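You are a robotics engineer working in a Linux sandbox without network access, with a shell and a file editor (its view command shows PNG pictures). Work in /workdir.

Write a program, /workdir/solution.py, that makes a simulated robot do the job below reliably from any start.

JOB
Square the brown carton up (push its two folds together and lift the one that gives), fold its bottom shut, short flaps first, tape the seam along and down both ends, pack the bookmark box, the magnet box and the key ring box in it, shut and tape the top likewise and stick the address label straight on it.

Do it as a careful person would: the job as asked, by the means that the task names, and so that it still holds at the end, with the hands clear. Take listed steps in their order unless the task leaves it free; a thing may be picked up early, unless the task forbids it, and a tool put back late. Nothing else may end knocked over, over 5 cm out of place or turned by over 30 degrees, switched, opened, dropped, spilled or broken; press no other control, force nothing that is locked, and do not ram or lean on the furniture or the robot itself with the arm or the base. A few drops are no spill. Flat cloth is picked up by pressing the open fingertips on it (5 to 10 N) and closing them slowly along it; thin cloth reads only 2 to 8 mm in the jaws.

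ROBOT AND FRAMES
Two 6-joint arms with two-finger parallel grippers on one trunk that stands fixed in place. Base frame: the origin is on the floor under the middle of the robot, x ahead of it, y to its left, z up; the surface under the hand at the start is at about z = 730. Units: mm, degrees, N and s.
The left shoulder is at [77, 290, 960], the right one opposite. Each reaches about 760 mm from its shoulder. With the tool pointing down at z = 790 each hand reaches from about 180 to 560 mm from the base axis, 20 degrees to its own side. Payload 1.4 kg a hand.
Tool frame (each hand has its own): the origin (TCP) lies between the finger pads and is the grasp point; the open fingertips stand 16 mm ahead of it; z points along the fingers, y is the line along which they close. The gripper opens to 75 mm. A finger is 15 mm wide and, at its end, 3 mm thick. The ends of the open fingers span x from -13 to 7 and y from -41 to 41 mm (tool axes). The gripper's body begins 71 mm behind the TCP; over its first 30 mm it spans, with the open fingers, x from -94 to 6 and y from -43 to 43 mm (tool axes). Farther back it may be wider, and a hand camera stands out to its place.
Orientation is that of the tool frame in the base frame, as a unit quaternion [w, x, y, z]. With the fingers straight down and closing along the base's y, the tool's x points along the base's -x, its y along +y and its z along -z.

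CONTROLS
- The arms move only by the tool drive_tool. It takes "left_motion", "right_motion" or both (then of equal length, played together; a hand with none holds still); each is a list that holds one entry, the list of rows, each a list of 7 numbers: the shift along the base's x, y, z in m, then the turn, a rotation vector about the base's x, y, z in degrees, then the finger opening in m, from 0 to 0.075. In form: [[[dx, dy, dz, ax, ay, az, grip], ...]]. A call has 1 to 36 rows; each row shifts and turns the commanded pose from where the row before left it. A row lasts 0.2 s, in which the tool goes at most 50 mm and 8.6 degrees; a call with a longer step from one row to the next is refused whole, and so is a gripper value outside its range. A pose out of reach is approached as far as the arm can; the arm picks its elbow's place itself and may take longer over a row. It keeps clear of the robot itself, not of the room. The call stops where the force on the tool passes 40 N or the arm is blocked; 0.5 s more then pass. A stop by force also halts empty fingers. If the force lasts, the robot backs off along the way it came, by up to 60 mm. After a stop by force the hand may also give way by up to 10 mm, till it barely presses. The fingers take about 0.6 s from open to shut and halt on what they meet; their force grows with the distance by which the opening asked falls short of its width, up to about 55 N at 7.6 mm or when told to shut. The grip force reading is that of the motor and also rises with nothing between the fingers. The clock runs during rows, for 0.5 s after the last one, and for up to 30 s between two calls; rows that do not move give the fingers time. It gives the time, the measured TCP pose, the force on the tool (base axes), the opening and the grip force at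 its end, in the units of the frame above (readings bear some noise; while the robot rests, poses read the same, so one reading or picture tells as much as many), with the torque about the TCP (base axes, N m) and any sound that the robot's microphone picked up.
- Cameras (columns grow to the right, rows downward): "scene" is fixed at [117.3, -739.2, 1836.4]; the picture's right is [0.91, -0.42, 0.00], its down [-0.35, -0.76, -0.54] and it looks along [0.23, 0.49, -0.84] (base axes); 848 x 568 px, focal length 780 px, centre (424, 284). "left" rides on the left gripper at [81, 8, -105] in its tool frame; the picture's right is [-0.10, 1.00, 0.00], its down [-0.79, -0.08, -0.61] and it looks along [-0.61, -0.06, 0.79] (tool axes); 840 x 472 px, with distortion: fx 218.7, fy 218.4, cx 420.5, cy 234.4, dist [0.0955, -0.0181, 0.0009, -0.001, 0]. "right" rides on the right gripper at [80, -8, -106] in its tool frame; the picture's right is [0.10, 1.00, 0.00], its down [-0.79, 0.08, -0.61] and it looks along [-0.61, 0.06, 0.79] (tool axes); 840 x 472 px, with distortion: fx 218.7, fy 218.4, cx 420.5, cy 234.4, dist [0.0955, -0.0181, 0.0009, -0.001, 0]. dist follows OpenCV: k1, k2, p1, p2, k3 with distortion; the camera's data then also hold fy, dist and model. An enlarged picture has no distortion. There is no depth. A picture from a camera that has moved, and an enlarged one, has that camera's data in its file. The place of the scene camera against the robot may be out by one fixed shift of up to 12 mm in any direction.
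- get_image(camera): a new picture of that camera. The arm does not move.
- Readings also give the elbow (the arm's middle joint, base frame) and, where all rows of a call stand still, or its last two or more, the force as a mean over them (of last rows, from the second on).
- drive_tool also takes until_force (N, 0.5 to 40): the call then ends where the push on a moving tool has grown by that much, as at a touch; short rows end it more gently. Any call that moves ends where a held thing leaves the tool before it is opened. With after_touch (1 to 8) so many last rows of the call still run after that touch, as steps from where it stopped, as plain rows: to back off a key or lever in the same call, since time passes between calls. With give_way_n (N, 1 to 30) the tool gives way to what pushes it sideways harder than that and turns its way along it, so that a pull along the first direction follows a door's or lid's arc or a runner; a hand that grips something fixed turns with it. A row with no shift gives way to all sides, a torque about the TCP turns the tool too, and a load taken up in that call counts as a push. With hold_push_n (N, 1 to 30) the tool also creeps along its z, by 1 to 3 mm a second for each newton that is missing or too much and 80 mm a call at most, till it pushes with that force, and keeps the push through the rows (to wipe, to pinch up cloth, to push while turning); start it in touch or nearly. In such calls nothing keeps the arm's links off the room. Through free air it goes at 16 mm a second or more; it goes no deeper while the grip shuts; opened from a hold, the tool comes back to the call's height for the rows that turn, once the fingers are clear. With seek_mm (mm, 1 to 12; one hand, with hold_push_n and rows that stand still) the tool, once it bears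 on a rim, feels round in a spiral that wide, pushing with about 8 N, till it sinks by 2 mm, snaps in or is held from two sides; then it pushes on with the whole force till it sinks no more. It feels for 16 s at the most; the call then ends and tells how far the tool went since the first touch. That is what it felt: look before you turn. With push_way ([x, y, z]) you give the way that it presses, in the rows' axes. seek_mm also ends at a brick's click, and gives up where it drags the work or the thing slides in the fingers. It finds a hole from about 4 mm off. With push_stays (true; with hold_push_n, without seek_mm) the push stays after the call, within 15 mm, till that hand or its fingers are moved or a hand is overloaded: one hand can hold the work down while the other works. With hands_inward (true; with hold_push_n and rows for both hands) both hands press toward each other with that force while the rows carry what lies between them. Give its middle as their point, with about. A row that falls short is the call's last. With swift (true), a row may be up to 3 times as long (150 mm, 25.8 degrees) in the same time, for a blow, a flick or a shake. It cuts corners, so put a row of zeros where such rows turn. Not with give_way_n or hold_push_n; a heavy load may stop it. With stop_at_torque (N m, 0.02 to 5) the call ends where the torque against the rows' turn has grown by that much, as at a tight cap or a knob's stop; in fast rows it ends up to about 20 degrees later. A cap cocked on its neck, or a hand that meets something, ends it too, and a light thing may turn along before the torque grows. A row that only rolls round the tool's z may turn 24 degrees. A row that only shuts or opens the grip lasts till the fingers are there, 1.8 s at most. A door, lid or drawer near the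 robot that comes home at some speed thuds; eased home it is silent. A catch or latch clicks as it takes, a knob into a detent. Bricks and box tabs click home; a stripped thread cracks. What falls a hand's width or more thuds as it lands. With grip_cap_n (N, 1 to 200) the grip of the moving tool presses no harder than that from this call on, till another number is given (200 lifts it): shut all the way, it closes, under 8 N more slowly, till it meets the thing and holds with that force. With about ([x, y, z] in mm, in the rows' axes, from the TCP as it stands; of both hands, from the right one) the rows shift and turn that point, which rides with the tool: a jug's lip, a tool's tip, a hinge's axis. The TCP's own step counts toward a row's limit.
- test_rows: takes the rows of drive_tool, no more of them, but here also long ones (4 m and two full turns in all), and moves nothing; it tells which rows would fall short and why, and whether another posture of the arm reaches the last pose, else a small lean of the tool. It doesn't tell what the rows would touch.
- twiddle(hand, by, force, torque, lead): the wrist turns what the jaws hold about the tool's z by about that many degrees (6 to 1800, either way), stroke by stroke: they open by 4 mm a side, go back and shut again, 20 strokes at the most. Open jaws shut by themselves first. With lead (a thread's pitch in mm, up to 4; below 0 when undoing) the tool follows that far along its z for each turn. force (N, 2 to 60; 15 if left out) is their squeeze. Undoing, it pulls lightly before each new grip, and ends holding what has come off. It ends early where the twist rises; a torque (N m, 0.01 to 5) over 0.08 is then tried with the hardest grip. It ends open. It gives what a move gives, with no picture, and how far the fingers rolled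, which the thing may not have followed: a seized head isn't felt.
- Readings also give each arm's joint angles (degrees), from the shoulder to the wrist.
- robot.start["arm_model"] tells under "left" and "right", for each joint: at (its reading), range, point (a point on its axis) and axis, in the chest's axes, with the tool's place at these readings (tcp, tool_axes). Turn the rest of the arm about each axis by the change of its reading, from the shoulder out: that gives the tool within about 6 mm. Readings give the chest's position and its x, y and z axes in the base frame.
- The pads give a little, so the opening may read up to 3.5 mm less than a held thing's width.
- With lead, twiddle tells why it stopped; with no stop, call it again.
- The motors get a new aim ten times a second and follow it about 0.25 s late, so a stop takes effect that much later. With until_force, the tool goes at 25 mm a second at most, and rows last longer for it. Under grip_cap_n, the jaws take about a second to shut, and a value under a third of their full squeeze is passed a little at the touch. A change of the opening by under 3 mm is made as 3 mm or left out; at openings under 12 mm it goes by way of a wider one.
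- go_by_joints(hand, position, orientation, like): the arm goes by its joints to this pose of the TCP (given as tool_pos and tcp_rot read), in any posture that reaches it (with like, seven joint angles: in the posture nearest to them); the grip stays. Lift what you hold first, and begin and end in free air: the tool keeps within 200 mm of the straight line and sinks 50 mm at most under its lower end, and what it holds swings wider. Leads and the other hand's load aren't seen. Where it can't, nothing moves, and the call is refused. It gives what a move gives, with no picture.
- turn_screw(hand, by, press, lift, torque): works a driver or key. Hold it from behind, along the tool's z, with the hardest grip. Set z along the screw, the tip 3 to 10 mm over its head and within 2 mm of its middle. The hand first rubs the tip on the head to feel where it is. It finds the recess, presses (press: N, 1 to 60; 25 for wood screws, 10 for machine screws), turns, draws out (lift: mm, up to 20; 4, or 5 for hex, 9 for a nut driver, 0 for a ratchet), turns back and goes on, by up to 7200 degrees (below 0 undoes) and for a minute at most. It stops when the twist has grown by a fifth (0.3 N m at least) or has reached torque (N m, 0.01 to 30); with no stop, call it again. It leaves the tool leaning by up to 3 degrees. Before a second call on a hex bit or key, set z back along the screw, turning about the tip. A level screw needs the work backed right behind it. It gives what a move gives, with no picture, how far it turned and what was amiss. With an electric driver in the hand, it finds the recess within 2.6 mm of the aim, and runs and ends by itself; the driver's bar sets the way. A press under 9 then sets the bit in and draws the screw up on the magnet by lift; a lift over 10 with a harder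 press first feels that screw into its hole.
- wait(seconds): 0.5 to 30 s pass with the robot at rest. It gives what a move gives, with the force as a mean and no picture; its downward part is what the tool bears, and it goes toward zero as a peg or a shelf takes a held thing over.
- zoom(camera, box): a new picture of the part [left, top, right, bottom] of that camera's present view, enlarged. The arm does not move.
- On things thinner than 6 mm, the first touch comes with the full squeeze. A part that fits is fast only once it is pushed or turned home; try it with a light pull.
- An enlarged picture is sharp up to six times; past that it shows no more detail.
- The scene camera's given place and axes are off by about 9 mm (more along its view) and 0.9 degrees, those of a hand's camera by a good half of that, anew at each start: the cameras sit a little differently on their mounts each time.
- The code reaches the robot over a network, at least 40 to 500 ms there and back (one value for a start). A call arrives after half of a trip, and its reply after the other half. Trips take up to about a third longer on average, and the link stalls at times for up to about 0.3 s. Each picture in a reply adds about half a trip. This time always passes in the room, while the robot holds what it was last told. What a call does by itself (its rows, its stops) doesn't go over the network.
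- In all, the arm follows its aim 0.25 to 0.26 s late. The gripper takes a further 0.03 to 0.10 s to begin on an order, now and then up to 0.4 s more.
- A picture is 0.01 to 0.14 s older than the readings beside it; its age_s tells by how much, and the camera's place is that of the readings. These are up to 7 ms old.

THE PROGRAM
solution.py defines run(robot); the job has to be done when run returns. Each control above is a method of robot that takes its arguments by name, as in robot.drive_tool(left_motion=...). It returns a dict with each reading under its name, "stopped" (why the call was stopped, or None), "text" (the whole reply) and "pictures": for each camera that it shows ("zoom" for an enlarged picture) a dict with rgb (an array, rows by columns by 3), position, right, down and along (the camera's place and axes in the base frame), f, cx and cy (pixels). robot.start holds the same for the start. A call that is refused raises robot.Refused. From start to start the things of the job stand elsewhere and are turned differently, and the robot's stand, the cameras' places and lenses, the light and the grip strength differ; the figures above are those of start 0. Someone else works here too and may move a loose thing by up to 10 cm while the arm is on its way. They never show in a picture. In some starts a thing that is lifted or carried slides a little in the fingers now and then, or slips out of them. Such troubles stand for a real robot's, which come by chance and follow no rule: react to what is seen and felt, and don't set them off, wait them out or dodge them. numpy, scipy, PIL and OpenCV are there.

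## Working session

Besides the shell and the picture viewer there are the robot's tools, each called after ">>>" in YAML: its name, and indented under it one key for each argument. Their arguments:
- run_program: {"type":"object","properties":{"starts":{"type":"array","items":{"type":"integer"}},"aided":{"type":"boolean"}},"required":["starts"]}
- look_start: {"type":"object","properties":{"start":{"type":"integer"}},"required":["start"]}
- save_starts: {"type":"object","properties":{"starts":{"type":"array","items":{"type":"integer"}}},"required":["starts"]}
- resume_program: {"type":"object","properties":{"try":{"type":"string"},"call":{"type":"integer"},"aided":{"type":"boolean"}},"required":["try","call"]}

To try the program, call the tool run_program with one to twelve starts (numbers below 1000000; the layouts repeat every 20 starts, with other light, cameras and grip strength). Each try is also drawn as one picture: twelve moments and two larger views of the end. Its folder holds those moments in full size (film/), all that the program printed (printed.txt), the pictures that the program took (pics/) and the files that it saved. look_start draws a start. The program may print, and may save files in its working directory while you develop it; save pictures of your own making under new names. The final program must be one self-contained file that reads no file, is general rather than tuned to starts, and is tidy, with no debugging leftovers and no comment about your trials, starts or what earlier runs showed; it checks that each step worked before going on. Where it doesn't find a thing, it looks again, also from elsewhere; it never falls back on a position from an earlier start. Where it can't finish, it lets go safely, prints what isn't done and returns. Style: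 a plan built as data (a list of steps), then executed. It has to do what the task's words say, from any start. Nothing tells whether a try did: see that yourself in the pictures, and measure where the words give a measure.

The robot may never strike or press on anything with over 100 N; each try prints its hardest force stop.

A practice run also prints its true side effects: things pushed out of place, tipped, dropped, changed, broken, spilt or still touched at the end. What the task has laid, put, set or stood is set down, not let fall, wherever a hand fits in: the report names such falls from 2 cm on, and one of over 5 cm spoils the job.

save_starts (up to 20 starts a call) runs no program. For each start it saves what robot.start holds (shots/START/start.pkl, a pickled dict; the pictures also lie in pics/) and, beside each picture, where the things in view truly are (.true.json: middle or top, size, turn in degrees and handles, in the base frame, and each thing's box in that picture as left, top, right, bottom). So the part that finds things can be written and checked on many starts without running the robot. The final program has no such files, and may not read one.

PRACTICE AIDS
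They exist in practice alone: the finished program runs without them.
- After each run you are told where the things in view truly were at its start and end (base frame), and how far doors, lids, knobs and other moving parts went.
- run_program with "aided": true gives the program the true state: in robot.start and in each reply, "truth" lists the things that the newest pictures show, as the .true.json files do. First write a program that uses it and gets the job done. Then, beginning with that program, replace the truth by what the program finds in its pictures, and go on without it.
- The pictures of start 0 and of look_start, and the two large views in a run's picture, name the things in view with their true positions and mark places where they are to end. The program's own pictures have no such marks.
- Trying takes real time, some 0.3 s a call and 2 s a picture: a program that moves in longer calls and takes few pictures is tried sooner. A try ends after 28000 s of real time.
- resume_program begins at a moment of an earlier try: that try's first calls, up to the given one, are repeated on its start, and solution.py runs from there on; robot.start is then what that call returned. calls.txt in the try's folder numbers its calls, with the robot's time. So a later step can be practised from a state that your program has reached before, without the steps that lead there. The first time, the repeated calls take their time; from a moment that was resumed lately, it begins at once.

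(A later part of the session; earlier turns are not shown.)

```bash
cd /workdir/dev; cat > /tmp/e4.py <<'E'
import sys; sys.path.insert(0,'/workdir/dev')
from ed import sub
sub('h','''for up in (14, 60)], floor, (27, 21, 15, 9), 6)
    return tilt, min(margin + 4, tilt - 5)''','''for up in (5, 50)], floor, (27, 21, 15, 9), 6)
    return tilt, min(margin, tilt - 5)''')
sub('h','''    job.approach(CARTON, above(60), ["shear"])''','''    job.approach(CARTON, above(50), ["shear"])''')
sub('h','''{LEFT: holder.up(60)}, speed=8)''','''{LEFT: holder.up(50)}, speed=8)''')
sub('h','''    """The right fold between the fingertips: the lower one pushes, the upper one comes down on top as the carton opens."""
''','''    """The right fold between the fingertips: the upper one lies on top, the lower one pushes."""
''')
sub('h','''    turn, gap = rz(carton.yaw), 46.0 if shear < 55 else 26.0
    aim = tip_at(carton.left_fold() + turn @ place, turn @ rx(40) @ leaning(0, tilt), gap, TIP + (0, 26 - gap / 2, 0))
    return aim.pushing(-press * UP)
''','''    turn = rz(carton.yaw)
    return tip_at(carton.left_fold() + turn @ place, turn @ rx(40) @ leaning(0, tilt), 26.0, TIP + (0, 13, 0)).pushing(-press * UP)
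''')
sub('h','''[:, 1] - 36, 0), carton.yaw)''','''[:, 1] - 38, 0), carton.yaw)''')
sub('h','''np.interp(shear, (40, 70), (5, 2))))})''','''np.interp(shear, (10, 30), (4, 2))))})''')
sub('m','''            least = min(least, 4 + job.rig.ease(''','''            least = min(least, 4 + job.rig.ease(''')
E
python3 /tmp/e4.py; ./bld tries=3; grep -n "ease(.*floor.*) *[+-] \|[0-9] + .*ease" ../fin/*.py; (V=1 timeout 570 python3 dry3.py 1 6 1 3 4 5 > /tmp/a.txt &  V=1 timeout 570 python3 dry3.py 1 6 6 9 18 > /tmp/b.txt; wait); cat /tmp/a.txt /tmp/b.txt | cut -c1-260
```

```text
../fin/m_label.py:47:            least = min(least, 4 + job.rig.ease([{LEFT: aim, "at": carton} for aim in laying], [CARTON]))
1 ok 125c 38p 21s lttgr:2@460,-600,45 mttg:8 otc:-1@372,-230,0 stc:27 stc:30 otc:-1@372,-230,0 otc:-1@372,-230,0 otc:-1@372,-230,0 otc:-1@372,-230,0 stcu:16 stcu:16 ftsf:26@380,-80,8
3 ok 149c 42p 8s lttgr:41@340,-620,35 mttg:64 otc:16@404,-230,0(4s) stc:35 stc:78 stcu:19 stcu:19 ftsf:31@380,-80,0
4 ok 149c 42p 27s lttgr:41@340,-660,35 mttg:55 otc:7@388,-190,-12(5s) stc:27 stc:42 otc:7@388,-190,-12(5s) otc:7@388,-190,-12(5s) otc:7@388,-190,-12(4s) otc:7@388,-190,-12(4s) stcu:15 stcu:15 ftsf:34@380,-80,0
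5 FAIL 1 Trouble('there is no room to set the boxes aside') clear_boxes:1796 clearing:1791 0c 0p 26s
6 ok 135c 40p 9s lttgr:40@420,-620,35 mttg:14 otc:10@388,-230,-8(5s) stc:34 stc:35 stcu:16 stcu:16 ftsf:21@380,-80,8
9 ok 135c 40p 10s lttgr:40@320,-620,35 mttg:62 otc:10@396,-210,4(4s) stc:58 stc:77 stcu:16 stcu:16 ftsf:34@380,-80,0
18 FAIL 3 Trouble("the left hand can't reach [ 284. -191.  752.]") prise:2048 move:483 send:432 command:394 52c 13p 7s lttgr:40@360,-620,35 mttg:63 otc:9@404,-270,-8(5s) stc:51 stc:62
```

```bash
cd /workdir/dev; cat > /tmp/t3.py <<'E'
import sys; sys.path.insert(0,'/workdir/dev')
from off import *
V=shots('084_start6',[27,29]); d=obj('084_start6','fit029')
ims=[drawn(v,[d['things'][n] for n in ('table','key ring box')])[:,100:740] for v in V]
save(tile(ims,2))
E
python3 /tmp/t3.py
```

```text
(no output)
```

View /workdir/w/a.png

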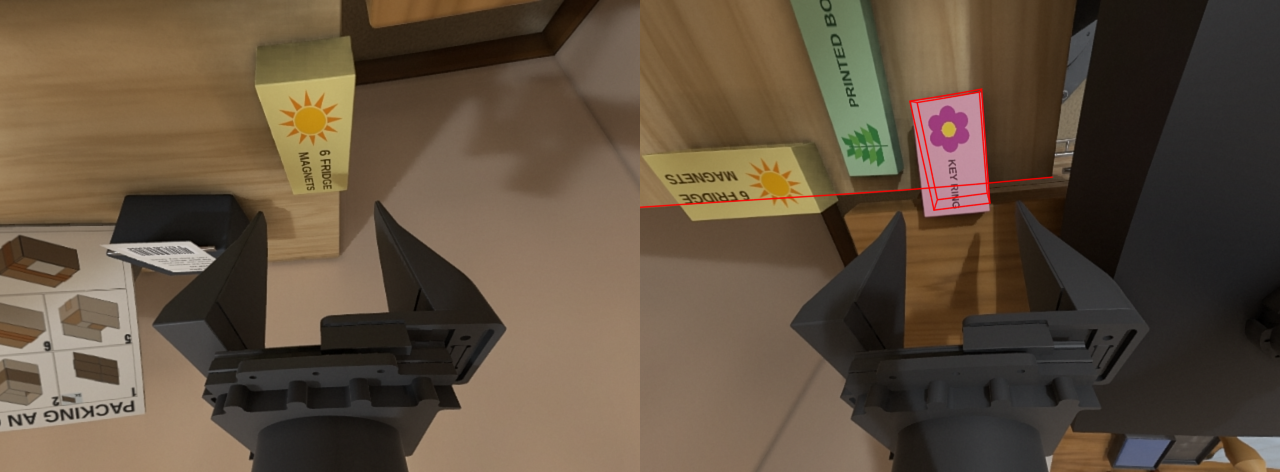

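```bash
cd /workdir/dev; cat > /tmp/t3.py <<'E'
import sys; sys.path.insert(0,'/workdir/dev')
from off import *
ims=[cv2.imread(glob.glob(f'/workdir/shots/{n}/pics/*scene.png')[0])[:330,:430,::-1] for n in (6,7,2,1,5,9)]
save(tile(ims,3))
for n in range(20):
    T=true_things(n); print(n,[(k[:9],v['centre']) for k,v in T.items() if 'scale' in k and 'tare' not in k or 'tag' in k])
E
python3 /tmp/t3.py | cut -c7-120
```

```text
0 []
1 []
2 [('chipboard', [170.0, 590.0, 761.0]), ('kitchen s', [310.0, 760.0, 769.0])]
3 []
4 [('chipboard', [240.0, 540.0, 761.0])]
5 []
6 [('chipboard', [240.0, 590.0, 761.0]), ('kitchen s', [210.0, 760.0, 769.0])]
7 [('chipboard', [170.0, 690.0, 761.0])]
8 []
9 [('chipboard', [240.0, 540.0, 761.0])]
10 [('chipboard', [120.0, 640.0, 761.0])]
11 [('chipboard', [390.0, 590.0, 761.0])]
12 [('chipboard', [390.0, 540.0, 761.0])]
13 [('chipboard', [340.0, 590.0, 761.0])]
14 [('chipboard', [340.0, 540.0, 761.0])]
15 [('chipboard', [220.0, 540.0, 761.0]), ('kitchen s', [360.0, 710.0, 769.0])]
16 [('chipboard', [290.0, 540.0, 761.0])]
17 []
18 []
19 []
```

View /workdir/w/a.png

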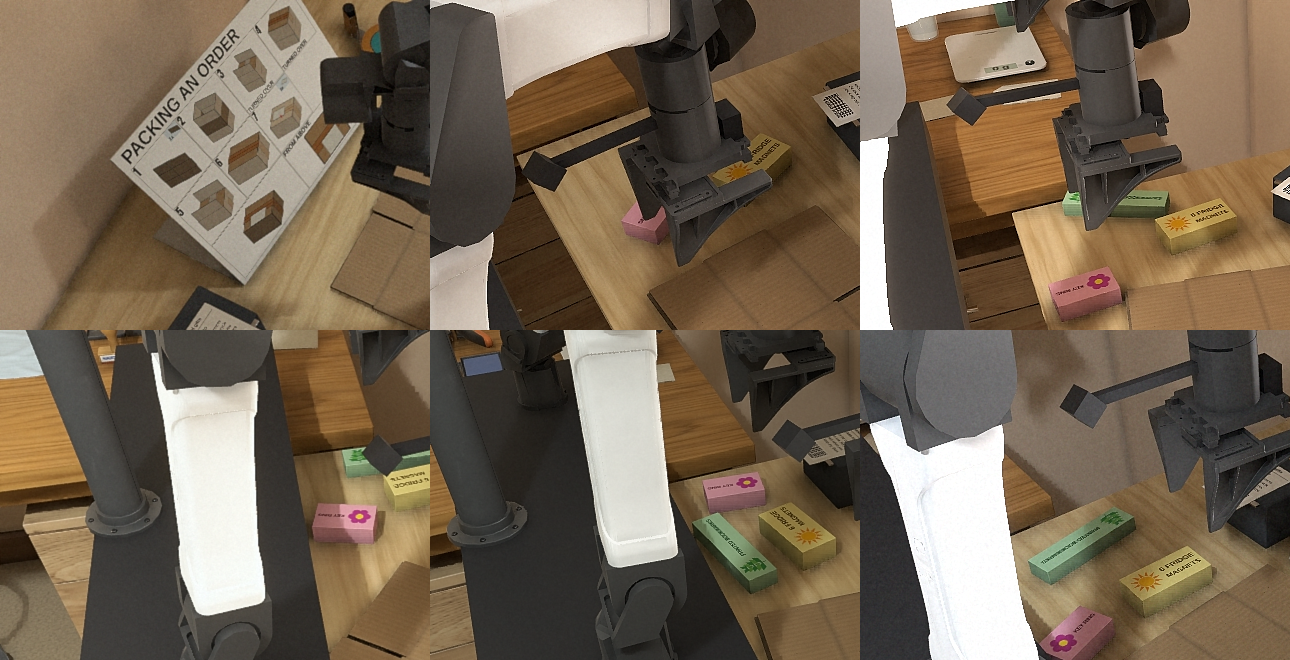

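```bash
cd /workdir/dev; grep -n "def from_above" -A8 ../fin/c_sight.py; cat > /tmp/t3.py <<'E'
import sys; sys.path.insert(0,'/workdir/dev')
from off import *
runs={}
for g in sorted(glob.glob('/workdir/runs/*/state01_*.pkl')):
    r=g.split('/')[3]
    if int(r[:3])>=72: runs[int(r.split('start')[1])%20]=r
ims=[]
for n,r in sorted(runs.items())[:12]:
    job=obj(r,'state01'); V=views_of(r,job.rig,range(0,12)); t=job.things['table']
    sheet=from_above(760,2,640,560,120,120); P=sheet_points(sheet); A=[]
    for v in V:
        c,ok=v.sample(v.rgb,P); ok&=unit(v.centre-P)[...,2]>0.45; ok&=~hidden(v.centre,P.reshape(-1,3),ROBOT_BODY).reshape(ok.shape)
        A.append(np.where(ok[...,None],c,np.nan))
    im=np.nan_to_num(np.nanmedian(A,0)).astype('u1'); im=np.clip(im*1.5,0,255).astype('u1')
    y=int((560-t.centre[1])/2); x=int((640-t.centre[0])/2); cv2.line(im,(y,0),(y,x),(0,255,255),1)
    for X in (300,400,500): cv2.line(im,(0,(640-X)//2),(10,(640-X)//2),(255,255,255),1)
    cv2.putText(im,f'{n} {t.centre[0]:.0f},{t.centre[1]:.0f}',(2,14),0,.5,(255,255,255)); ims.append(im)
save(tile(ims,6)); print(runs)
E
python3 /tmp/t3.py 2>&1 | grep -v Warn | tail -3
```

```text
102:def from_above(z, step=1.0, far=850, near=120, left=420, right=-760):
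103-    return Sheet(vec(far, left, z), vec(0, -step, 0), vec(-step, 0, 0),
104-                 (int((left - right) / step), int((far - near) / step)))
105-
106-
107-# ---------------------------------------------------------------- calibration
108-
109-LEAFLET_NORMAL = ry(30)[:, 0]
110-CALIBRATION_SHEETS = (from_above(TABLE_Z), Sheet(vec(640, 250, TABLE_Z) + 380 * ry(30)[:, 2], vec(0, -1, 0),
    values = cv2.remap(image, pixels[..., 0], pixels[..., 1], cv2.INTER_CUBIC, borderMode=cv2.BORDER_REPLICATE)
cv2.error: OpenCV(4.12.0) /io/opencv/modules/imgproc/src/imgwarp.cpp:1703: error: (-215:Assertion failed) !_map1.empty() in function 'remap'
```

View /workdir/w/a.png

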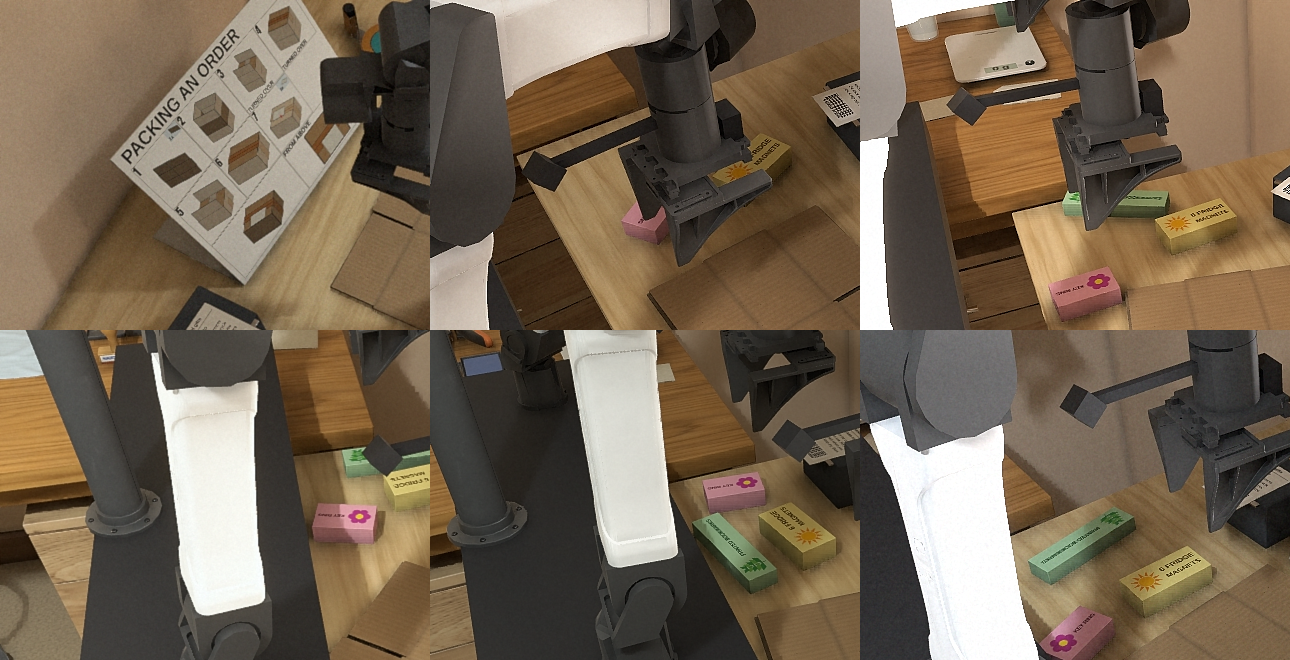

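```bash
cd /workdir/dev; sed -i 's/from_above(760,2,640,560,120,120)/from_above(760,2,640,120,560,120)/' /tmp/t3.py; python3 /tmp/t3.py 2>&1 | grep -v Warn | tail -1
```

```text
PRINT {11: '072_start11', 13: '072_start13', 17: '072_start17', 2: '084_start2', 3: '082_start3', 6: '084_start6', 8: '072_start8', 7: '084_start7'}
```

View /workdir/w/a.png

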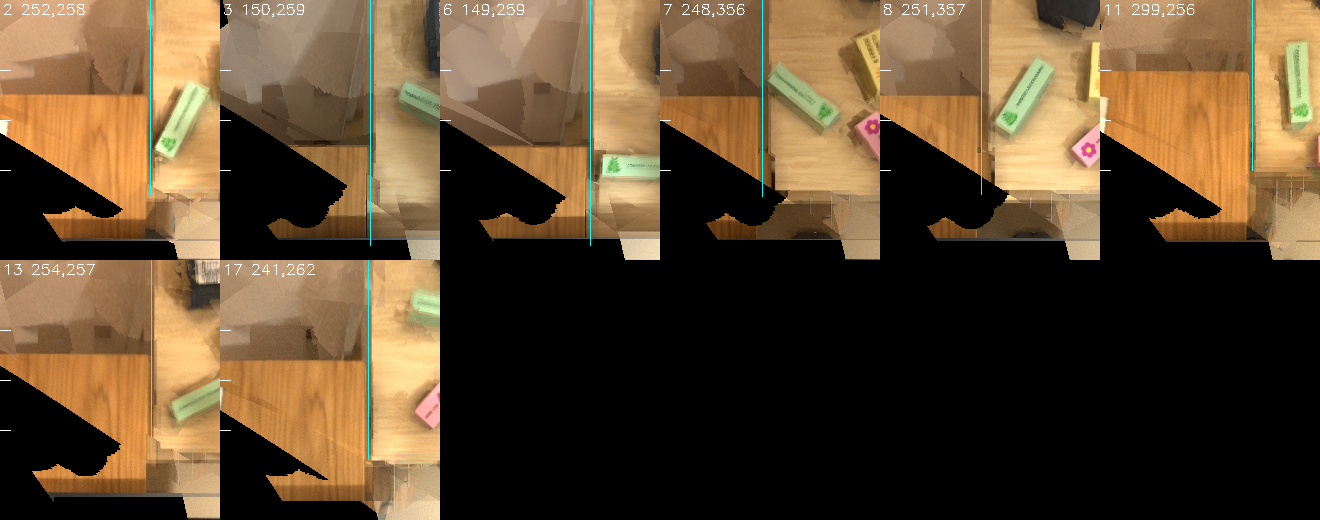

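```bash
cd /workdir/dev; cat > /tmp/e5.py <<'E'
import sys; sys.path.insert(0,'/workdir/dev')
from ed import sub
sub('d','''        return [spanning((0, -self.width, -40), (900, 0, 0)), spanning((-500, 0, -100), (420, 700, 0)),
                spanning((-500, 170, -100), (900, 900, 130)),
''','''        return [spanning((0, -self.width, -40), (900, 0, 0)), spanning((-500, 10, -100), (200, 700, 30)),
                spanning((-500, 230, -100), (900, 900, 130)),
''')
sub('d','''    """Its origin is the near left corner of its top. Whatever stands beside it is given a wide berth."""''',
'''    """Its origin is the near left corner of its top, beside which a higher desk ends. What is farther off gets a wide berth."""''')
sub('d','''    def overhang(self, points):''','''    def desk(self):
        return self.blocks()[1]

    def level(self, point):
        """The height of the top under a point."""
        x, y, _ = (point - self.centre) @ self.rotation
        return TABLE_Z + 30 * (x < 200 and y > 10)

    def overhang(self, points):''')
sub('d','''    size: tuple = ()
    weight = 0.7
''','''    size: tuple = ()
    weight = 0.7

    @property
    def floor(self):
        return self.centre[2] - self.size[2] / 2

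    def laid(self, table, spot, yaw):
        return Box(at_height(spot, table.level(spot) + self.size[2] / 2), rz(yaw), self.size)
''')
sub('g','GRASP_Z = TABLE_Z + 22\n','GRASP_HEIGHT = 22\n')
sub('g','height = GRASP_Z - 0.1','height = box.floor + GRASP_HEIGHT - 0.1')
sub('g','''    return job.rig.ease([{hand: aim}, {hand: aim.up(60)}], [name], floor)
''','''    least = job.rig.ease([{hand: aim}, {hand: aim.up(60)}], [name], floor)
    if box.floor < TABLE_Z + 15:
        tips = np.array([aim.point + aim.rotation @ (x, y * (aim.grip / 2 + 3), 0) for x in (-15, 3) for y in (1, -1)])
        least = min(least, gaps(tips, stacked([job.things["table"].desk()])).min())
    return least
''')
sub('g','''    for x, y, yaw in itertools.product(range(30, 400, 15), range(20, 220, 12), (0, 90, 30, -30)):
        place = box.placed(table.at(x, -y, 0), yaw)
        jaws = np.array([place.at(k, side * (box.size[1] / 2 + 14), 0) for k in (-15, 15) for side in (1, -1)])
        if (place.outline[:, 1].min() > edge + 8 and table.overhang(place.outline) < 45 and place.centre[0] > 215
                and gaps(place.outline, solids).min() > 19 and gaps(jaws, solids).min() > 10):
            places.append((y + 0.15 * x + 0.2 * abs(yaw) + 3 * max(0, table.overhang(place.outline) - 12), place))
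    places = [place for _, place in sorted(places, key=lambda entry: entry[0])][:60]
''','''    for x, y, yaw in itertools.product(range(30, 400, 15), range(-220, 170, 12), (0, 90, 30, -30)):
        place = box.laid(table, table.at(x, y, 0), yaw)
        local = (place.outline - table.centre) @ table.rotation
        if place.floor > TABLE_Z + 15:
            safe = local[:, 0].max() < 205 and x < 165 and local[:, 1].min() > 5 and y > 45
        else:
            safe = table.overhang(place.outline) < 12 and gaps(place.outline, stacked([table.desk()])).min() > 12
        jaws = np.array([place.at(k, side * (box.size[1] / 2 + 14), 0) for k in (-15, 15) for side in (1, -1)])
        if (safe and place.outline[:, 1].min() > edge + 8 and place.centre[0] > 215
                and gaps(place.outline, solids).min() > 19 and gaps(jaws, solids).min() > 10):
            places.append((max(-y, y / 2 + 60) + 0.15 * x + 0.2 * abs(yaw), place))
    places = [place for _, place in sorted(places, key=lambda entry: entry[0])][:120]
''')
sub('g','''WORK_EDGES = (70, 45, 20)  # the carton is worked on to the right of one of these y, the first if possible
''','''WORK_EDGE = 85  # the carton is worked on to the right of this y
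''')
sub('g','def box_places(job, name, edge):','def box_places(job, name):')
sub('g','''place.outline[:, 1].min() > edge + 8''','''place.outline[:, 1].min() > WORK_EDGE + 15''')
sub('g','def staging(job, names, edge):','def staging(job, names):')
sub('g','box_places(job, name, edge))','box_places(job, name))')
sub('g','''    """The moves that leave the most room for the carton."""
    for edge in WORK_EDGES:
        in_the_way = {name for name in BOXES if job.things[name].outline[:, 1].min() < edge - 5}
        for order in (order for count in range(4) for order in itertools.permutations(BOXES, count)):
            moves = staging(job, order, edge) if in_the_way <= set(order) else None
            if moves is not None:
                return moves
''','''    """The fewest moves that make room for the carton."""
    in_the_way = {name for name in BOXES if job.things[name].outline[:, 1].min() < WORK_EDGE}
    for order in (order for count in range(4) for order in itertools.permutations(BOXES, count)):
        moves = staging(job, order) if in_the_way <= set(order) else None
        if moves is not None:
            return moves
''')
sub('l','''    places = (job.things[name].placed(vec(350 + x, y, 0), yaw) for x, y, yaw in spots)''','''    places = (job.things[name].laid(job.things["table"], vec(350 + x, y, 0), yaw) for x, y, yaw in spots)''')
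sub('f','''            return find_box(name, views, self.tints, others, near)
''','''            floors = [TABLE_Z] if last is None else [TABLE_Z, TABLE_Z + 30][:1 + int(self.things["table"].overhang([near]) > -100)]
            return max((find_box(name, views, self.tints, others, near, floor) for floor in floors), key=worth)
''')
sub('e','sheet = from_above(z, step)\n    total','sheet = from_above(z, step, left=560)\n    total')
sub('h','''[{LEFT: layer_hold(carton, tilt).up(up)} for up in (5, 50)], floor''','''hold_moments(carton, tilt), floor''')
sub('h','''    tilt, margin = best_tilt(job, lambda tilt: hold_moments(carton, tilt), floor''','''    tilt, margin = best_tilt(job, partial(hold_moments, carton), floor''')
sub('h','''def hold_tilt(''','''def hold_moments(carton, tilt):
    return [{LEFT: layer_hold(carton, tilt).moved(rz(carton.yaw) @ shift)} for shift in ((0, 0, 5), (0, 0, 50), (20, 0, 8))]


def hold_tilt(''')
# the mock loosens the creases at the first try
sub('h','job.carton = job.carton.sheared(7)\n','job.carton = job.carton.sheared(9)\n')
E
python3 /tmp/e5.py; ./bld tries=3; (V=1 timeout 570 python3 dry3.py 1 22 1 3 4 5 2 7 8 11 > /tmp/a.txt &  V=1 timeout 570 python3 dry3.py 1 22 6 9 18 12 13 15 17 19 > /tmp/b.txt; wait); cat /tmp/a.txt /tmp/b.txt | sed -E 's/(stc|stcu|mttg|lttgr|ftsf):[1-9][0-9]+[^ ]* ?//g' | cut -c1-230
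```

```text
1 FAIL 10 Trouble('no room to turn the carton over') set_sideways:2599 choose:35 188c 41p 17s lttgr:2@460,-600,45 mttg:8 otc:-1@372,-230,0 otc:-1@372,-230,0 ttc:7@365,-80,36 ttco:-4@385,-30,78
3 ok 448c 98p 16s otc:16@404,-230,0(4s) ttc:20@410,-80,46 ttco:15@430,-50,72 ttc:20@410,-80,46 
4 ok 457c 102p 21s otc:7@388,-190,-12(4s) otc:7@388,-190,-12(4s) ttc:22@410,-100,46 ttco:10@400,-50,78 ttc:18@410,-120,41 ftl:18@385,-145,29 
5 ok 462c 108p 41s otc:-0@372,-250,-8(5s) otc:-0@372,-250,-8(5s) ttc:17@380,-120,36 ttco:12@385,-70,78 ttc:18@380,-140,36 ftl:3@355,-265,36(6s) ftl:3@355,-265,36(6s) ftl:3@355,-265,36(6s) 
2 ok 436c 96p 10s ttc:26@425,-100,46 ttco:16@400,-50,78 ttc:23@425,-100,46 ftl:15@400,-175,46 
7 ok 427c 92p 10s lttgr:7@460,-600,35 ttc:19@410,-100,46 ttco:16@400,-50,78 ttc:17@410,-100,46 
8 ok 436c 96p 10s lttgr:6@460,-600,35 otc:20@428,-170,0 ttc:20@410,-100,46 ttco:16@400,-50,78 ttc:19@410,-100,46 
11 ok 436c 96p 10s otc:20@452,-170,-8 ttc:20@410,-100,46 ttco:16@415,-30,84 ttc:16@410,-100,46 
6 ok 448c 98p 18s otc:10@388,-230,-8(6s) ttc:19@395,-100,41 ttco:16@400,-70,78 ttc:18@395,-120,41 
9 ok 455c 102p 19s otc:10@396,-210,4(5s) ttc:17@395,-100,41 ttco:15@370,-10,84 ttc:18@395,-120,41 ftl:14@395,-170,53 
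18 ok 459c 102p 28s otc:7@396,-250,-12(5s) otc:8@396,-250,-12(5s) ttc:18@410,-100,46 ttco:9@370,-10,84 ttc:18@410,-100,46 ftl:14@410,-250,70 
12 ok 437c 96p 22s otc:18@460,-170,-4(13s) ttc:23@425,-100,46 ttco:15@415,-30,84 ttc:24@425,-100,46 
13 ok 448c 98p 10s otc:20@428,-170,0 ttc:22@410,-100,46 ttco:16@400,-50,78 ttc:20@410,-100,46 
15 ok 422c 94p 10s otc:20@452,-170,-8 ttc:19@410,-100,46 ttco:18@415,-30,84 ttc:16@410,-100,46 
17 ok 458c 102p 12s otc:18@428,-170,-4 ttc:20@410,-100,46 ttco:16@400,-50,78 ttc:18@425,-100,51 ftl:14@400,-200,51 
19 ok 401c 88p 9s ttc:22@425,-100,46 ttco:13@415,-30,84 ttc:21@425,-100,46 
```

```bash
cd /workdir/dev && ./bld tries=3 && wc -l ../fin/*.py ../solution.py && cat ../fin/z_plan.py
```

```text
   243 ../fin/a_geometry.py
   408 ../fin/b_rig.py
   254 ../fin/c_sight.py
   310 ../fin/d_things.py
   242 ../fin/e_find.py
   222 ../fin/f_job.py
   215 ../fin/g_clear.py
   318 ../fin/h_open.py
   197 ../fin/i_fold.py
    86 ../fin/j_tape.py
   140 ../fin/k_turn.py
    79 ../fin/l_pack.py
   113 ../fin/m_label.py
   106 ../fin/z_plan.py
  3047 ../solution.py
  5980 total


# ---------------------------------------------------------------- the plan

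Step = namedtuple("Step", "words action arguments", defaults=((),))
PLAN = [
    Step("find the things", survey),
    Step("set the boxes aside", clear_boxes),
    Step("lay the tape gun ready", ready_gun),
    Step("square the carton up", square_up),
    Step("stand it bottom up", stand_up),
    Step("set it square", set_square),
    Step("fold the bottom's short flaps", fold_shorts),
    Step("fold the bottom's long flaps", fold_longs),
    Step("tape the bottom", tape),
    Step("lay the tape gun down", lay_gun_down),
    Step("set the carton sideways", set_sideways),
    Step("tip it over", tip_over),
    Step("stand it on its bottom", stand_on_bottom),
    *(Step(f"pack the {name}", pack, (name,)) for name in BOXES),
    Step("bring the carton before the robot", bring_before),
    Step("fold the top's short flaps", fold_shorts),
    Step("fold the top's long flaps", fold_longs),
    Step("tape the top", tape),
    Step("lay the tape gun down again", lay_gun_down),
    Step("stick the label on", stick_label),
    Step("put the tape gun back", return_gun),
]
TRIES = 4


def back_off(job, hand):
    """Lets go of the carton and takes the hand away from it."""
    arm = job.rig[hand]
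    here = arm.here().gripping(max(arm.gap(), min(arm.gap() + 25, 75.0) * (arm.read("finger_force") > 4)))
    ways = [[here, here.back(back), here.back(back).up(up)] for back in (50, 25, 0) for up in (50, 20, 0)]
    way = best(ways, lambda aims, floor: min(arm.solve(aim)[1] for aim in aims[1:]), 0)[0]
    try:
        job.rig.move(*({hand: aim} for aim in way), speed=12, loose=True)
    except Trouble as trouble:
        print(f"Backing off: {trouble}.")


def free_hands(job):
    """After a trouble: notes what has slipped out, sets down what has not, and looks for what fell."""
    rig = job.rig
    rig.take_reading(rig.robot.wait(seconds=1))
    for hand, load in list(job.loads.items()):
        if rig[hand].gap() < load.gap - 6:
            below = rig[hand].cargo.carried(rig[hand].here())
            job.leave(hand, load.origin.placed(below.centre, below.yaw))
            job.lost.add((load.name, hand))
    for hand in HANDS:
        if hand not in job.loads and not (hand == LEFT and job.holding) and norm(rig[hand].aim.tcp - PARK[hand].tcp) > 20:
            back_off(job, hand)
    for hand in list(job.loads):
        put_back(job, hand)
    for name, hand in sorted(job.lost):
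        job.find(name, hand)
        job.lost.remove((name, hand))


def take_stock(job):
    """After a trouble: frees the hands and looks at the carton anew."""
    free_hands(job)
    if job.gun_home is not None and not job.holding:
        job.park(LEFT)
        job.find(CARTON, RIGHT, SIDES if job.carton.upright else (), {"shear": 12})


def attempt(job, step):
    """Tries a step a few times, and tells whether it was done."""
    tries, troubled = TRIES, False
    while tries > 0:
        try:
            if troubled:
                take_stock(job)
            troubled = False
            step.action(job, *step.arguments)
            return True
        except Moved as news:
            print(f"About to {step.words}: {news}.")
            tries, troubled = tries - 0.25, bool(job.loads)
        except (Trouble, job.rig.robot.Refused) as trouble:
            print(f"Trying to {step.words}: {trouble}.")
            tries, troubled = tries - 1, True
    return False


def give_up(job):
    job.holding, job.lost = False, set()
    try:
        free_hands(job)
        job.park(*HANDS)
    except (Trouble, job.rig.robot.Refused) as trouble:
        print(f"Letting go: {trouble}.")


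def run(robot):
    job = Job(robot)
    for number, step in enumerate(PLAN):
        if not attempt(job, step):
            give_up(job)
            print("Not done: " + "; ".join(step.words for step in PLAN[number:]) + ".")
            return
    print("The carton is packed, taped shut and labelled.")
```

>>> run_program:
  starts: [2,7,6]
  aided: true

```text
start 2: the program ran to its end; ended at 999 s after 546 calls; force stops 1, the hardest at 40 N; side effects: order magnets is still touched; order bookmarks is still touched; order carton front top is still touched; picture: runs/085_start2/film.png
truly, at the start (base frame, mm): brown carton middle [471.0, -127.0, 732.0], turned -101.0 degrees; bookmark box middle [405.0, 201.0, 742.0], turned -27.0 degrees; brown carton inside top [427.0, -119.0, 813.0], turned -101.0 degrees; magnet box middle [498.0, 89.0, 746.0], turned 7.0 degrees; key ring box middle [310.0, 8.0, 744.0], turned -177.0 degrees; address label middle [671.0, 44.0, 805.0], turned -61.0 degrees; chipboard gift tag middle [340.0, 590.0, 761.0], turned -7.0 degrees; kitchen scale tare button middle [365.0, 674.0, 779.0], slid to -0.0 (shut 0.0, open 2.0); chipboard gift tag middle [170.0, 590.0, 761.0], turned 6.0 degrees; brown carton front bottom flap middle [381.0, -110.0, 732.0], turned to 0.0 degrees (shut 90.0, open 0.0); brown carton left bottom flap middle [391.0, -81.0, 738.0], turned to 0.0 degrees (shut 90.0, open 0.0); brown carton back bottom flap middle [351.0, -267.0, 741.0], turned to 0.0 degrees (shut 90.0, open 0.0); brown carton left wall middle [476.0, -98.0, 738.0], turned to 2.0 degrees (shut 90.0, open 0.0); brown carton right bottom flap middle [350.0, -298.0, 735.0], turned to -0.0 degrees (shut 90.0,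 open 0.0); kitchen scale middle [310.0, 760.0, 769.0], turned 0.0 degrees; brown carton back wall middle [441.0, -284.0, 741.0], turned to 178.0 degrees (shut 90.0, open 0.0)
truly, at the end (base frame, mm): brown carton middle [477.0, -178.0, 782.0], turned -75.0 degrees; bookmark box middle [386.0, -206.0, 757.0], turned 113.0 degrees; brown carton inside top [398.0, -199.0, 738.0], turned -75.0 degrees; magnet box middle [447.0, -234.0, 781.0], turned -75.0 degrees; key ring box middle [279.0, 315.0, 774.0], turned -179.0 degrees; address label middle [671.0, 44.0, 805.0], turned -61.0 degrees; brown carton front bottom flap middle [437.0, -188.0, 732.0], turned to 90.1 degrees (shut 90.0, open 0.0); brown carton right bottom flap middle [415.0, -271.0, 736.0], turned to 89.8 degrees (shut 90.0, open 0.0); brown carton back bottom flap middle [360.0, -216.0, 732.0], turned to 90.1 degrees (shut 90.0, open 0.0); brown carton right wall middle [427.0, -310.0, 782.0], turned to 87.6 degrees (shut 90.0, open 0.0); brown carton front top flap middle [478.0, -177.0, 874.0], turned to -1.9 degrees (shut 90.0, open 0.0); brown carton left bottom flap middle [382.0, -133.0, 736.0], turned to 89.8 degrees (shut 90.0, open 0.0); brown carton back wall middle [320.0, -226.0, 782.0], turned to 92.4 degrees (shut 90.0, open 0.0); brown carton right top flap middle [428.0, -310.0, 870.0], turned to 0.3 degrees (shut 90.0, open 0.0); brown carton left wall middle [369.0, -94.0, 782.0], turned to 87.6 degrees (shut 90.0, open 0.0); brown carton back top flap middle [321.0, -226.0, 874.0], turned to 0.3 degrees (shut 90.0, open 0.0)
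truly, parts that move: kitchen scale tare button slides from 0 (shut) to 2 (open) mm: -0 at the start, -0 to -0 on the way, -0 at the end; brown carton front bottom flap turns from 90 (shut) to 0 (open) degrees: 0 at the start, -1.5 to 90.3 on the way, 90.1 at the end; brown carton left bottom flap turns from 90 (shut) to 0 (open) degrees: 0 at the start, 0 to 130.8 on the way, 89.8 at the end; brown carton back bottom flap turns from 90 (shut) to 0 (open) degrees: 0 at the start, -10.4 to 90.3 on the way, 90.1 at the end; brown carton left wall turns from 90 (shut) to 0 (open) degrees: 2 at the start, 2 to 119.9 on the way, 87.6 at the end; brown carton right bottom flap turns from 90 (shut) to 0 (open) degrees: -0 at the start, -0.6 to 133.3 on the way, 89.8 at the end; brown carton back wall turns from 90 (shut) to 0 (open) degrees: 178 at the start, 60.1 to 178 on the way, 92.4 at the end; brown carton right wall turns from 90 (shut) to 0 (open) degrees: 2 at the start, 2 to 119.9 on the way, 87.6 at the end

start 7: the program ran to its end; ended at 513 s after 263 calls; force stops 1, the hardest at 43 N; side effects: none; picture: runs/085_start7/film.png
truly, at the start (base frame, mm): brown carton middle [443.0, -89.0, 732.0], turned -87.0 degrees; bookmark box middle [459.0, 279.0, 742.0], turned 51.0 degrees; brown carton inside top [399.0, -92.0, 813.0], turned -87.0 degrees; magnet box middle [523.0, 127.0, 746.0], turned 24.0 degrees; key ring box middle [373.0, 126.0, 744.0], turned -145.0 degrees; address label middle [695.0, 114.0, 805.0], turned -94.0 degrees; brown carton left bottom flap middle [354.0, -64.0, 738.0], turned to 0.0 degrees (shut 90.0, open 0.0); brown carton front bottom flap middle [352.0, -94.0, 732.0], turned to 0.0 degrees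 (shut 90.0, open 0.0); brown carton left wall middle [441.0, -59.0, 738.0], turned to 2.0 degrees (shut 90.0, open 0.0); brown carton back bottom flap middle [361.0, -254.0, 741.0], turned to 0.0 degrees (shut 90.0, open 0.0); brown carton right bottom flap middle [367.0, -284.0, 735.0], turned to -0.0 degrees (shut 90.0, open 0.0); brown carton back wall middle [452.0, -249.0, 741.0], turned to 178.0 degrees (shut 90.0, open 0.0); brown carton left top flap middle [529.0, -54.0, 738.0], turned to 0.0 degrees (shut 90.0, open 0.0); brown carton front top flap middle [534.0, -84.0, 732.0], turned to 0.0 degrees (shut 90.0, open 0.0); brown carton right wall middle [454.0, -279.0, 735.0], turned to 2.0 degrees (shut 90.0, open 0.0); chipboard gift tag middle [170.0, 690.0, 761.0], turned 6.0 degrees
truly, at the end (base frame, mm): brown carton middle [302.0, -70.0, 860.0], turned -5.0 degrees; brown carton inside top [309.0, 10.0, 906.0], turned -5.0 degrees; magnet box middle [292.0, 307.0, 746.0], turned 0.0 degrees; address label middle [695.0, 114.0, 805.0], turned -94.0 degrees; chipboard gift tag middle [170.0, 690.0, 761.0], turned 6.0 degrees; chipboard gift tag middle [340.0, 690.0, 761.0], turned -7.0 degrees; teal tape gun middle [472.0, -598.0, 759.0], turned 36.0 degrees; brown carton front bottom flap middle [301.0, -87.0, 948.0], turned to -22.4 degrees (shut 90.0, open 0.0)
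truly, parts that move: brown carton left bottom flap turns from 90 (shut) to 0 (open) degrees: 0 at the start, 0 to 20.2 on the way, 9.5 at the end; brown carton front bottom flap turns from 90 (shut) to 0 (open) degrees: 0 at the start, -43.7 to 0 on the way, -22.4 at the end; brown carton left wall turns from 90 (shut) to 0 (open) degrees: 2 at the start, 2 to 119.4 on the way, 38.4 at the end; brown carton back bottom flap turns from 90 (shut) to 0 (open) degrees: 0 at the start, -29.1 to 1.2 on the way, -12.5 at the end; brown carton right bottom flap turns from 90 (shut) to 0 (open) degrees: -0 at the start, -0.2 to 11.9 on the way, 1.4 at the end; brown carton back wall turns from 90 (shut) to 0 (open) degrees: 178 at the start, 60.6 to 178 on the way, 141.6 at the end; brown carton left top flap turns from 90 (shut) to 0 (open) degrees: 0 at the start, 0 to 0.5 on the way, 0.5 at the end; brown carton front top flap turns from 90 (shut) to 0 (open) degrees: 0 at the start, -31.9 to 1.4 on the way, -13 at the end

start 6: the program ran to its end; ended at 1242 s after 648 calls; force stops 0; side effects: none; picture: runs/085_start6/film.png
truly, at the start (base frame, mm): brown carton middle [291.0, -191.0, 732.0], turned -95.0 degrees; bookmark box middle [311.0, 157.0, 742.0], turned -92.0 degrees; brown carton inside top [246.0, -187.0, 813.0], turned -95.0 degrees; magnet box middle [414.0, 61.0, 746.0], turned -60.0 degrees; key ring box middle [244.0, 4.0, 744.0], turned 1.0 degrees; address label middle [529.0, 66.0, 805.0], turned -96.0 degrees; chipboard gift tag middle [240.0, 590.0, 761.0], turned -7.0 degrees; brown carton left wall middle [294.0, -161.0, 738.0], turned to 2.0 degrees (shut 90.0, open 0.0); brown carton left bottom flap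 middle [207.0, -153.0, 738.0], turned to 0.0 degrees (shut 90.0, open 0.0); brown carton left top flap middle [381.0, -169.0, 738.0], turned to 0.0 degrees (shut 90.0, open 0.0); brown carton front bottom flap middle [200.0, -183.0, 732.0], turned to 0.0 degrees (shut 90.0, open 0.0); brown carton front top flap middle [382.0, -200.0, 732.0], turned to 0.0 degrees (shut 90.0, open 0.0); brown carton back wall middle [276.0, -350.0, 741.0], turned to 178.0 degrees (shut 90.0, open 0.0); brown carton back bottom flap middle [185.0, -342.0, 741.0], turned to 0.0 degrees (shut 90.0, open 0.0); brown carton back top flap middle [367.0, -359.0, 741.0], turned to 0.0 degrees (shut 90.0, open 0.0); kitchen scale middle [210.0, 760.0, 769.0], turned 0.0 degrees
truly, at the end (base frame, mm): brown carton middle [412.0, -174.0, 732.0], turned -98.0 degrees; bookmark box middle [270.0, 220.0, 742.0], turned 0.0 degrees; brown carton inside top [368.0, -168.0, 814.0], turned -98.0 degrees; magnet box middle [435.0, 217.0, 746.0], turned 0.0 degrees; key ring box middle [226.0, 316.0, 774.0], turned 0.0 degrees; address label middle [529.0, 66.0, 805.0], turned -96.0 degrees; brown carton back bottom flap middle [299.0, -320.0, 741.0], turned to 0.6 degrees (shut 90.0, open 0.0); teal tape gun middle [424.0, -619.0, 759.0], turned 35.0 degrees; brown carton back wall middle [389.0, -333.0, 741.0], turned to 178.0 degrees (shut 90.0, open 0.0); brown carton back top flap middle [480.0, -346.0, 741.0], turned to 0.0 degrees (shut 90.0, open 0.0)
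truly, parts that move: brown carton left wall turns from 90 (shut) to 0 (open) degrees: 2 at the start, 2 to 2 on the way, 2 at the end; brown carton left bottom flap turns from 90 (shut) to 0 (open) degrees: 0 at the start, 0 to 0.7 on the way, 0.2 at the end; brown carton left top flap turns from 90 (shut) to 0 (open) degrees: 0 at the start, -1 to 0.2 on the way, -0.1 at the end; brown carton front bottom flap turns from 90 (shut) to 0 (open) degrees: 0 at the start, -0.5 to 0.1 on the way, -0.1 at the end; brown carton front top flap turns from 90 (shut) to 0 (open) degrees: 0 at the start, 0 to 1.2 on the way, 0.4 at the end; brown carton back wall turns from 90 (shut) to 0 (open) degrees: 178 at the start, 178 to 178 on the way, 178 at the end; brown carton back bottom flap turns from 90 (shut) to 0 (open) degrees: 0 at the start, 0 to 0.9 on the way, 0.6 at the end; brown carton back top flap turns from 90 (shut) to 0 (open) degrees: 0 at the start, -0.2 to 0.3 on the way, 0 at the end
```

```bash
cd /workdir/dev && ./S 085
```

```text
085_start2: last step 14 FAILED cpu 98 rej 21
    About to set the boxes aside: the key ring box has moved.
    Trying to pack the magnet box: stopped in row 9 (right hand): the force on the tool passed its limit at 40 N (the readings are from after the stop).
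    Trying to pack the magnet box: no free way for the right hand.
    Trying to pack the magnet box: no free way for the right hand.
085_start6: last step 3 FAILED cpu 205 rej 7
    Trying to square the carton up: the carton's folds do not give.
    Trying to square the carton up: the carton's folds do not give.
    Trying to square the carton up: the carton's folds do not give.
085_start7: last step 6 FAILED cpu 84 rej 16
    Trying to fold the bottom's short flaps: stopped in row 26 (left hand): the force on the tool passed its limit at 43 N (the readings are from after the stop).
    Trying to fold the bottom's short flaps: the carton can't be found.
    Trying to fold the bottom's short flaps: the carton can't be found.
```

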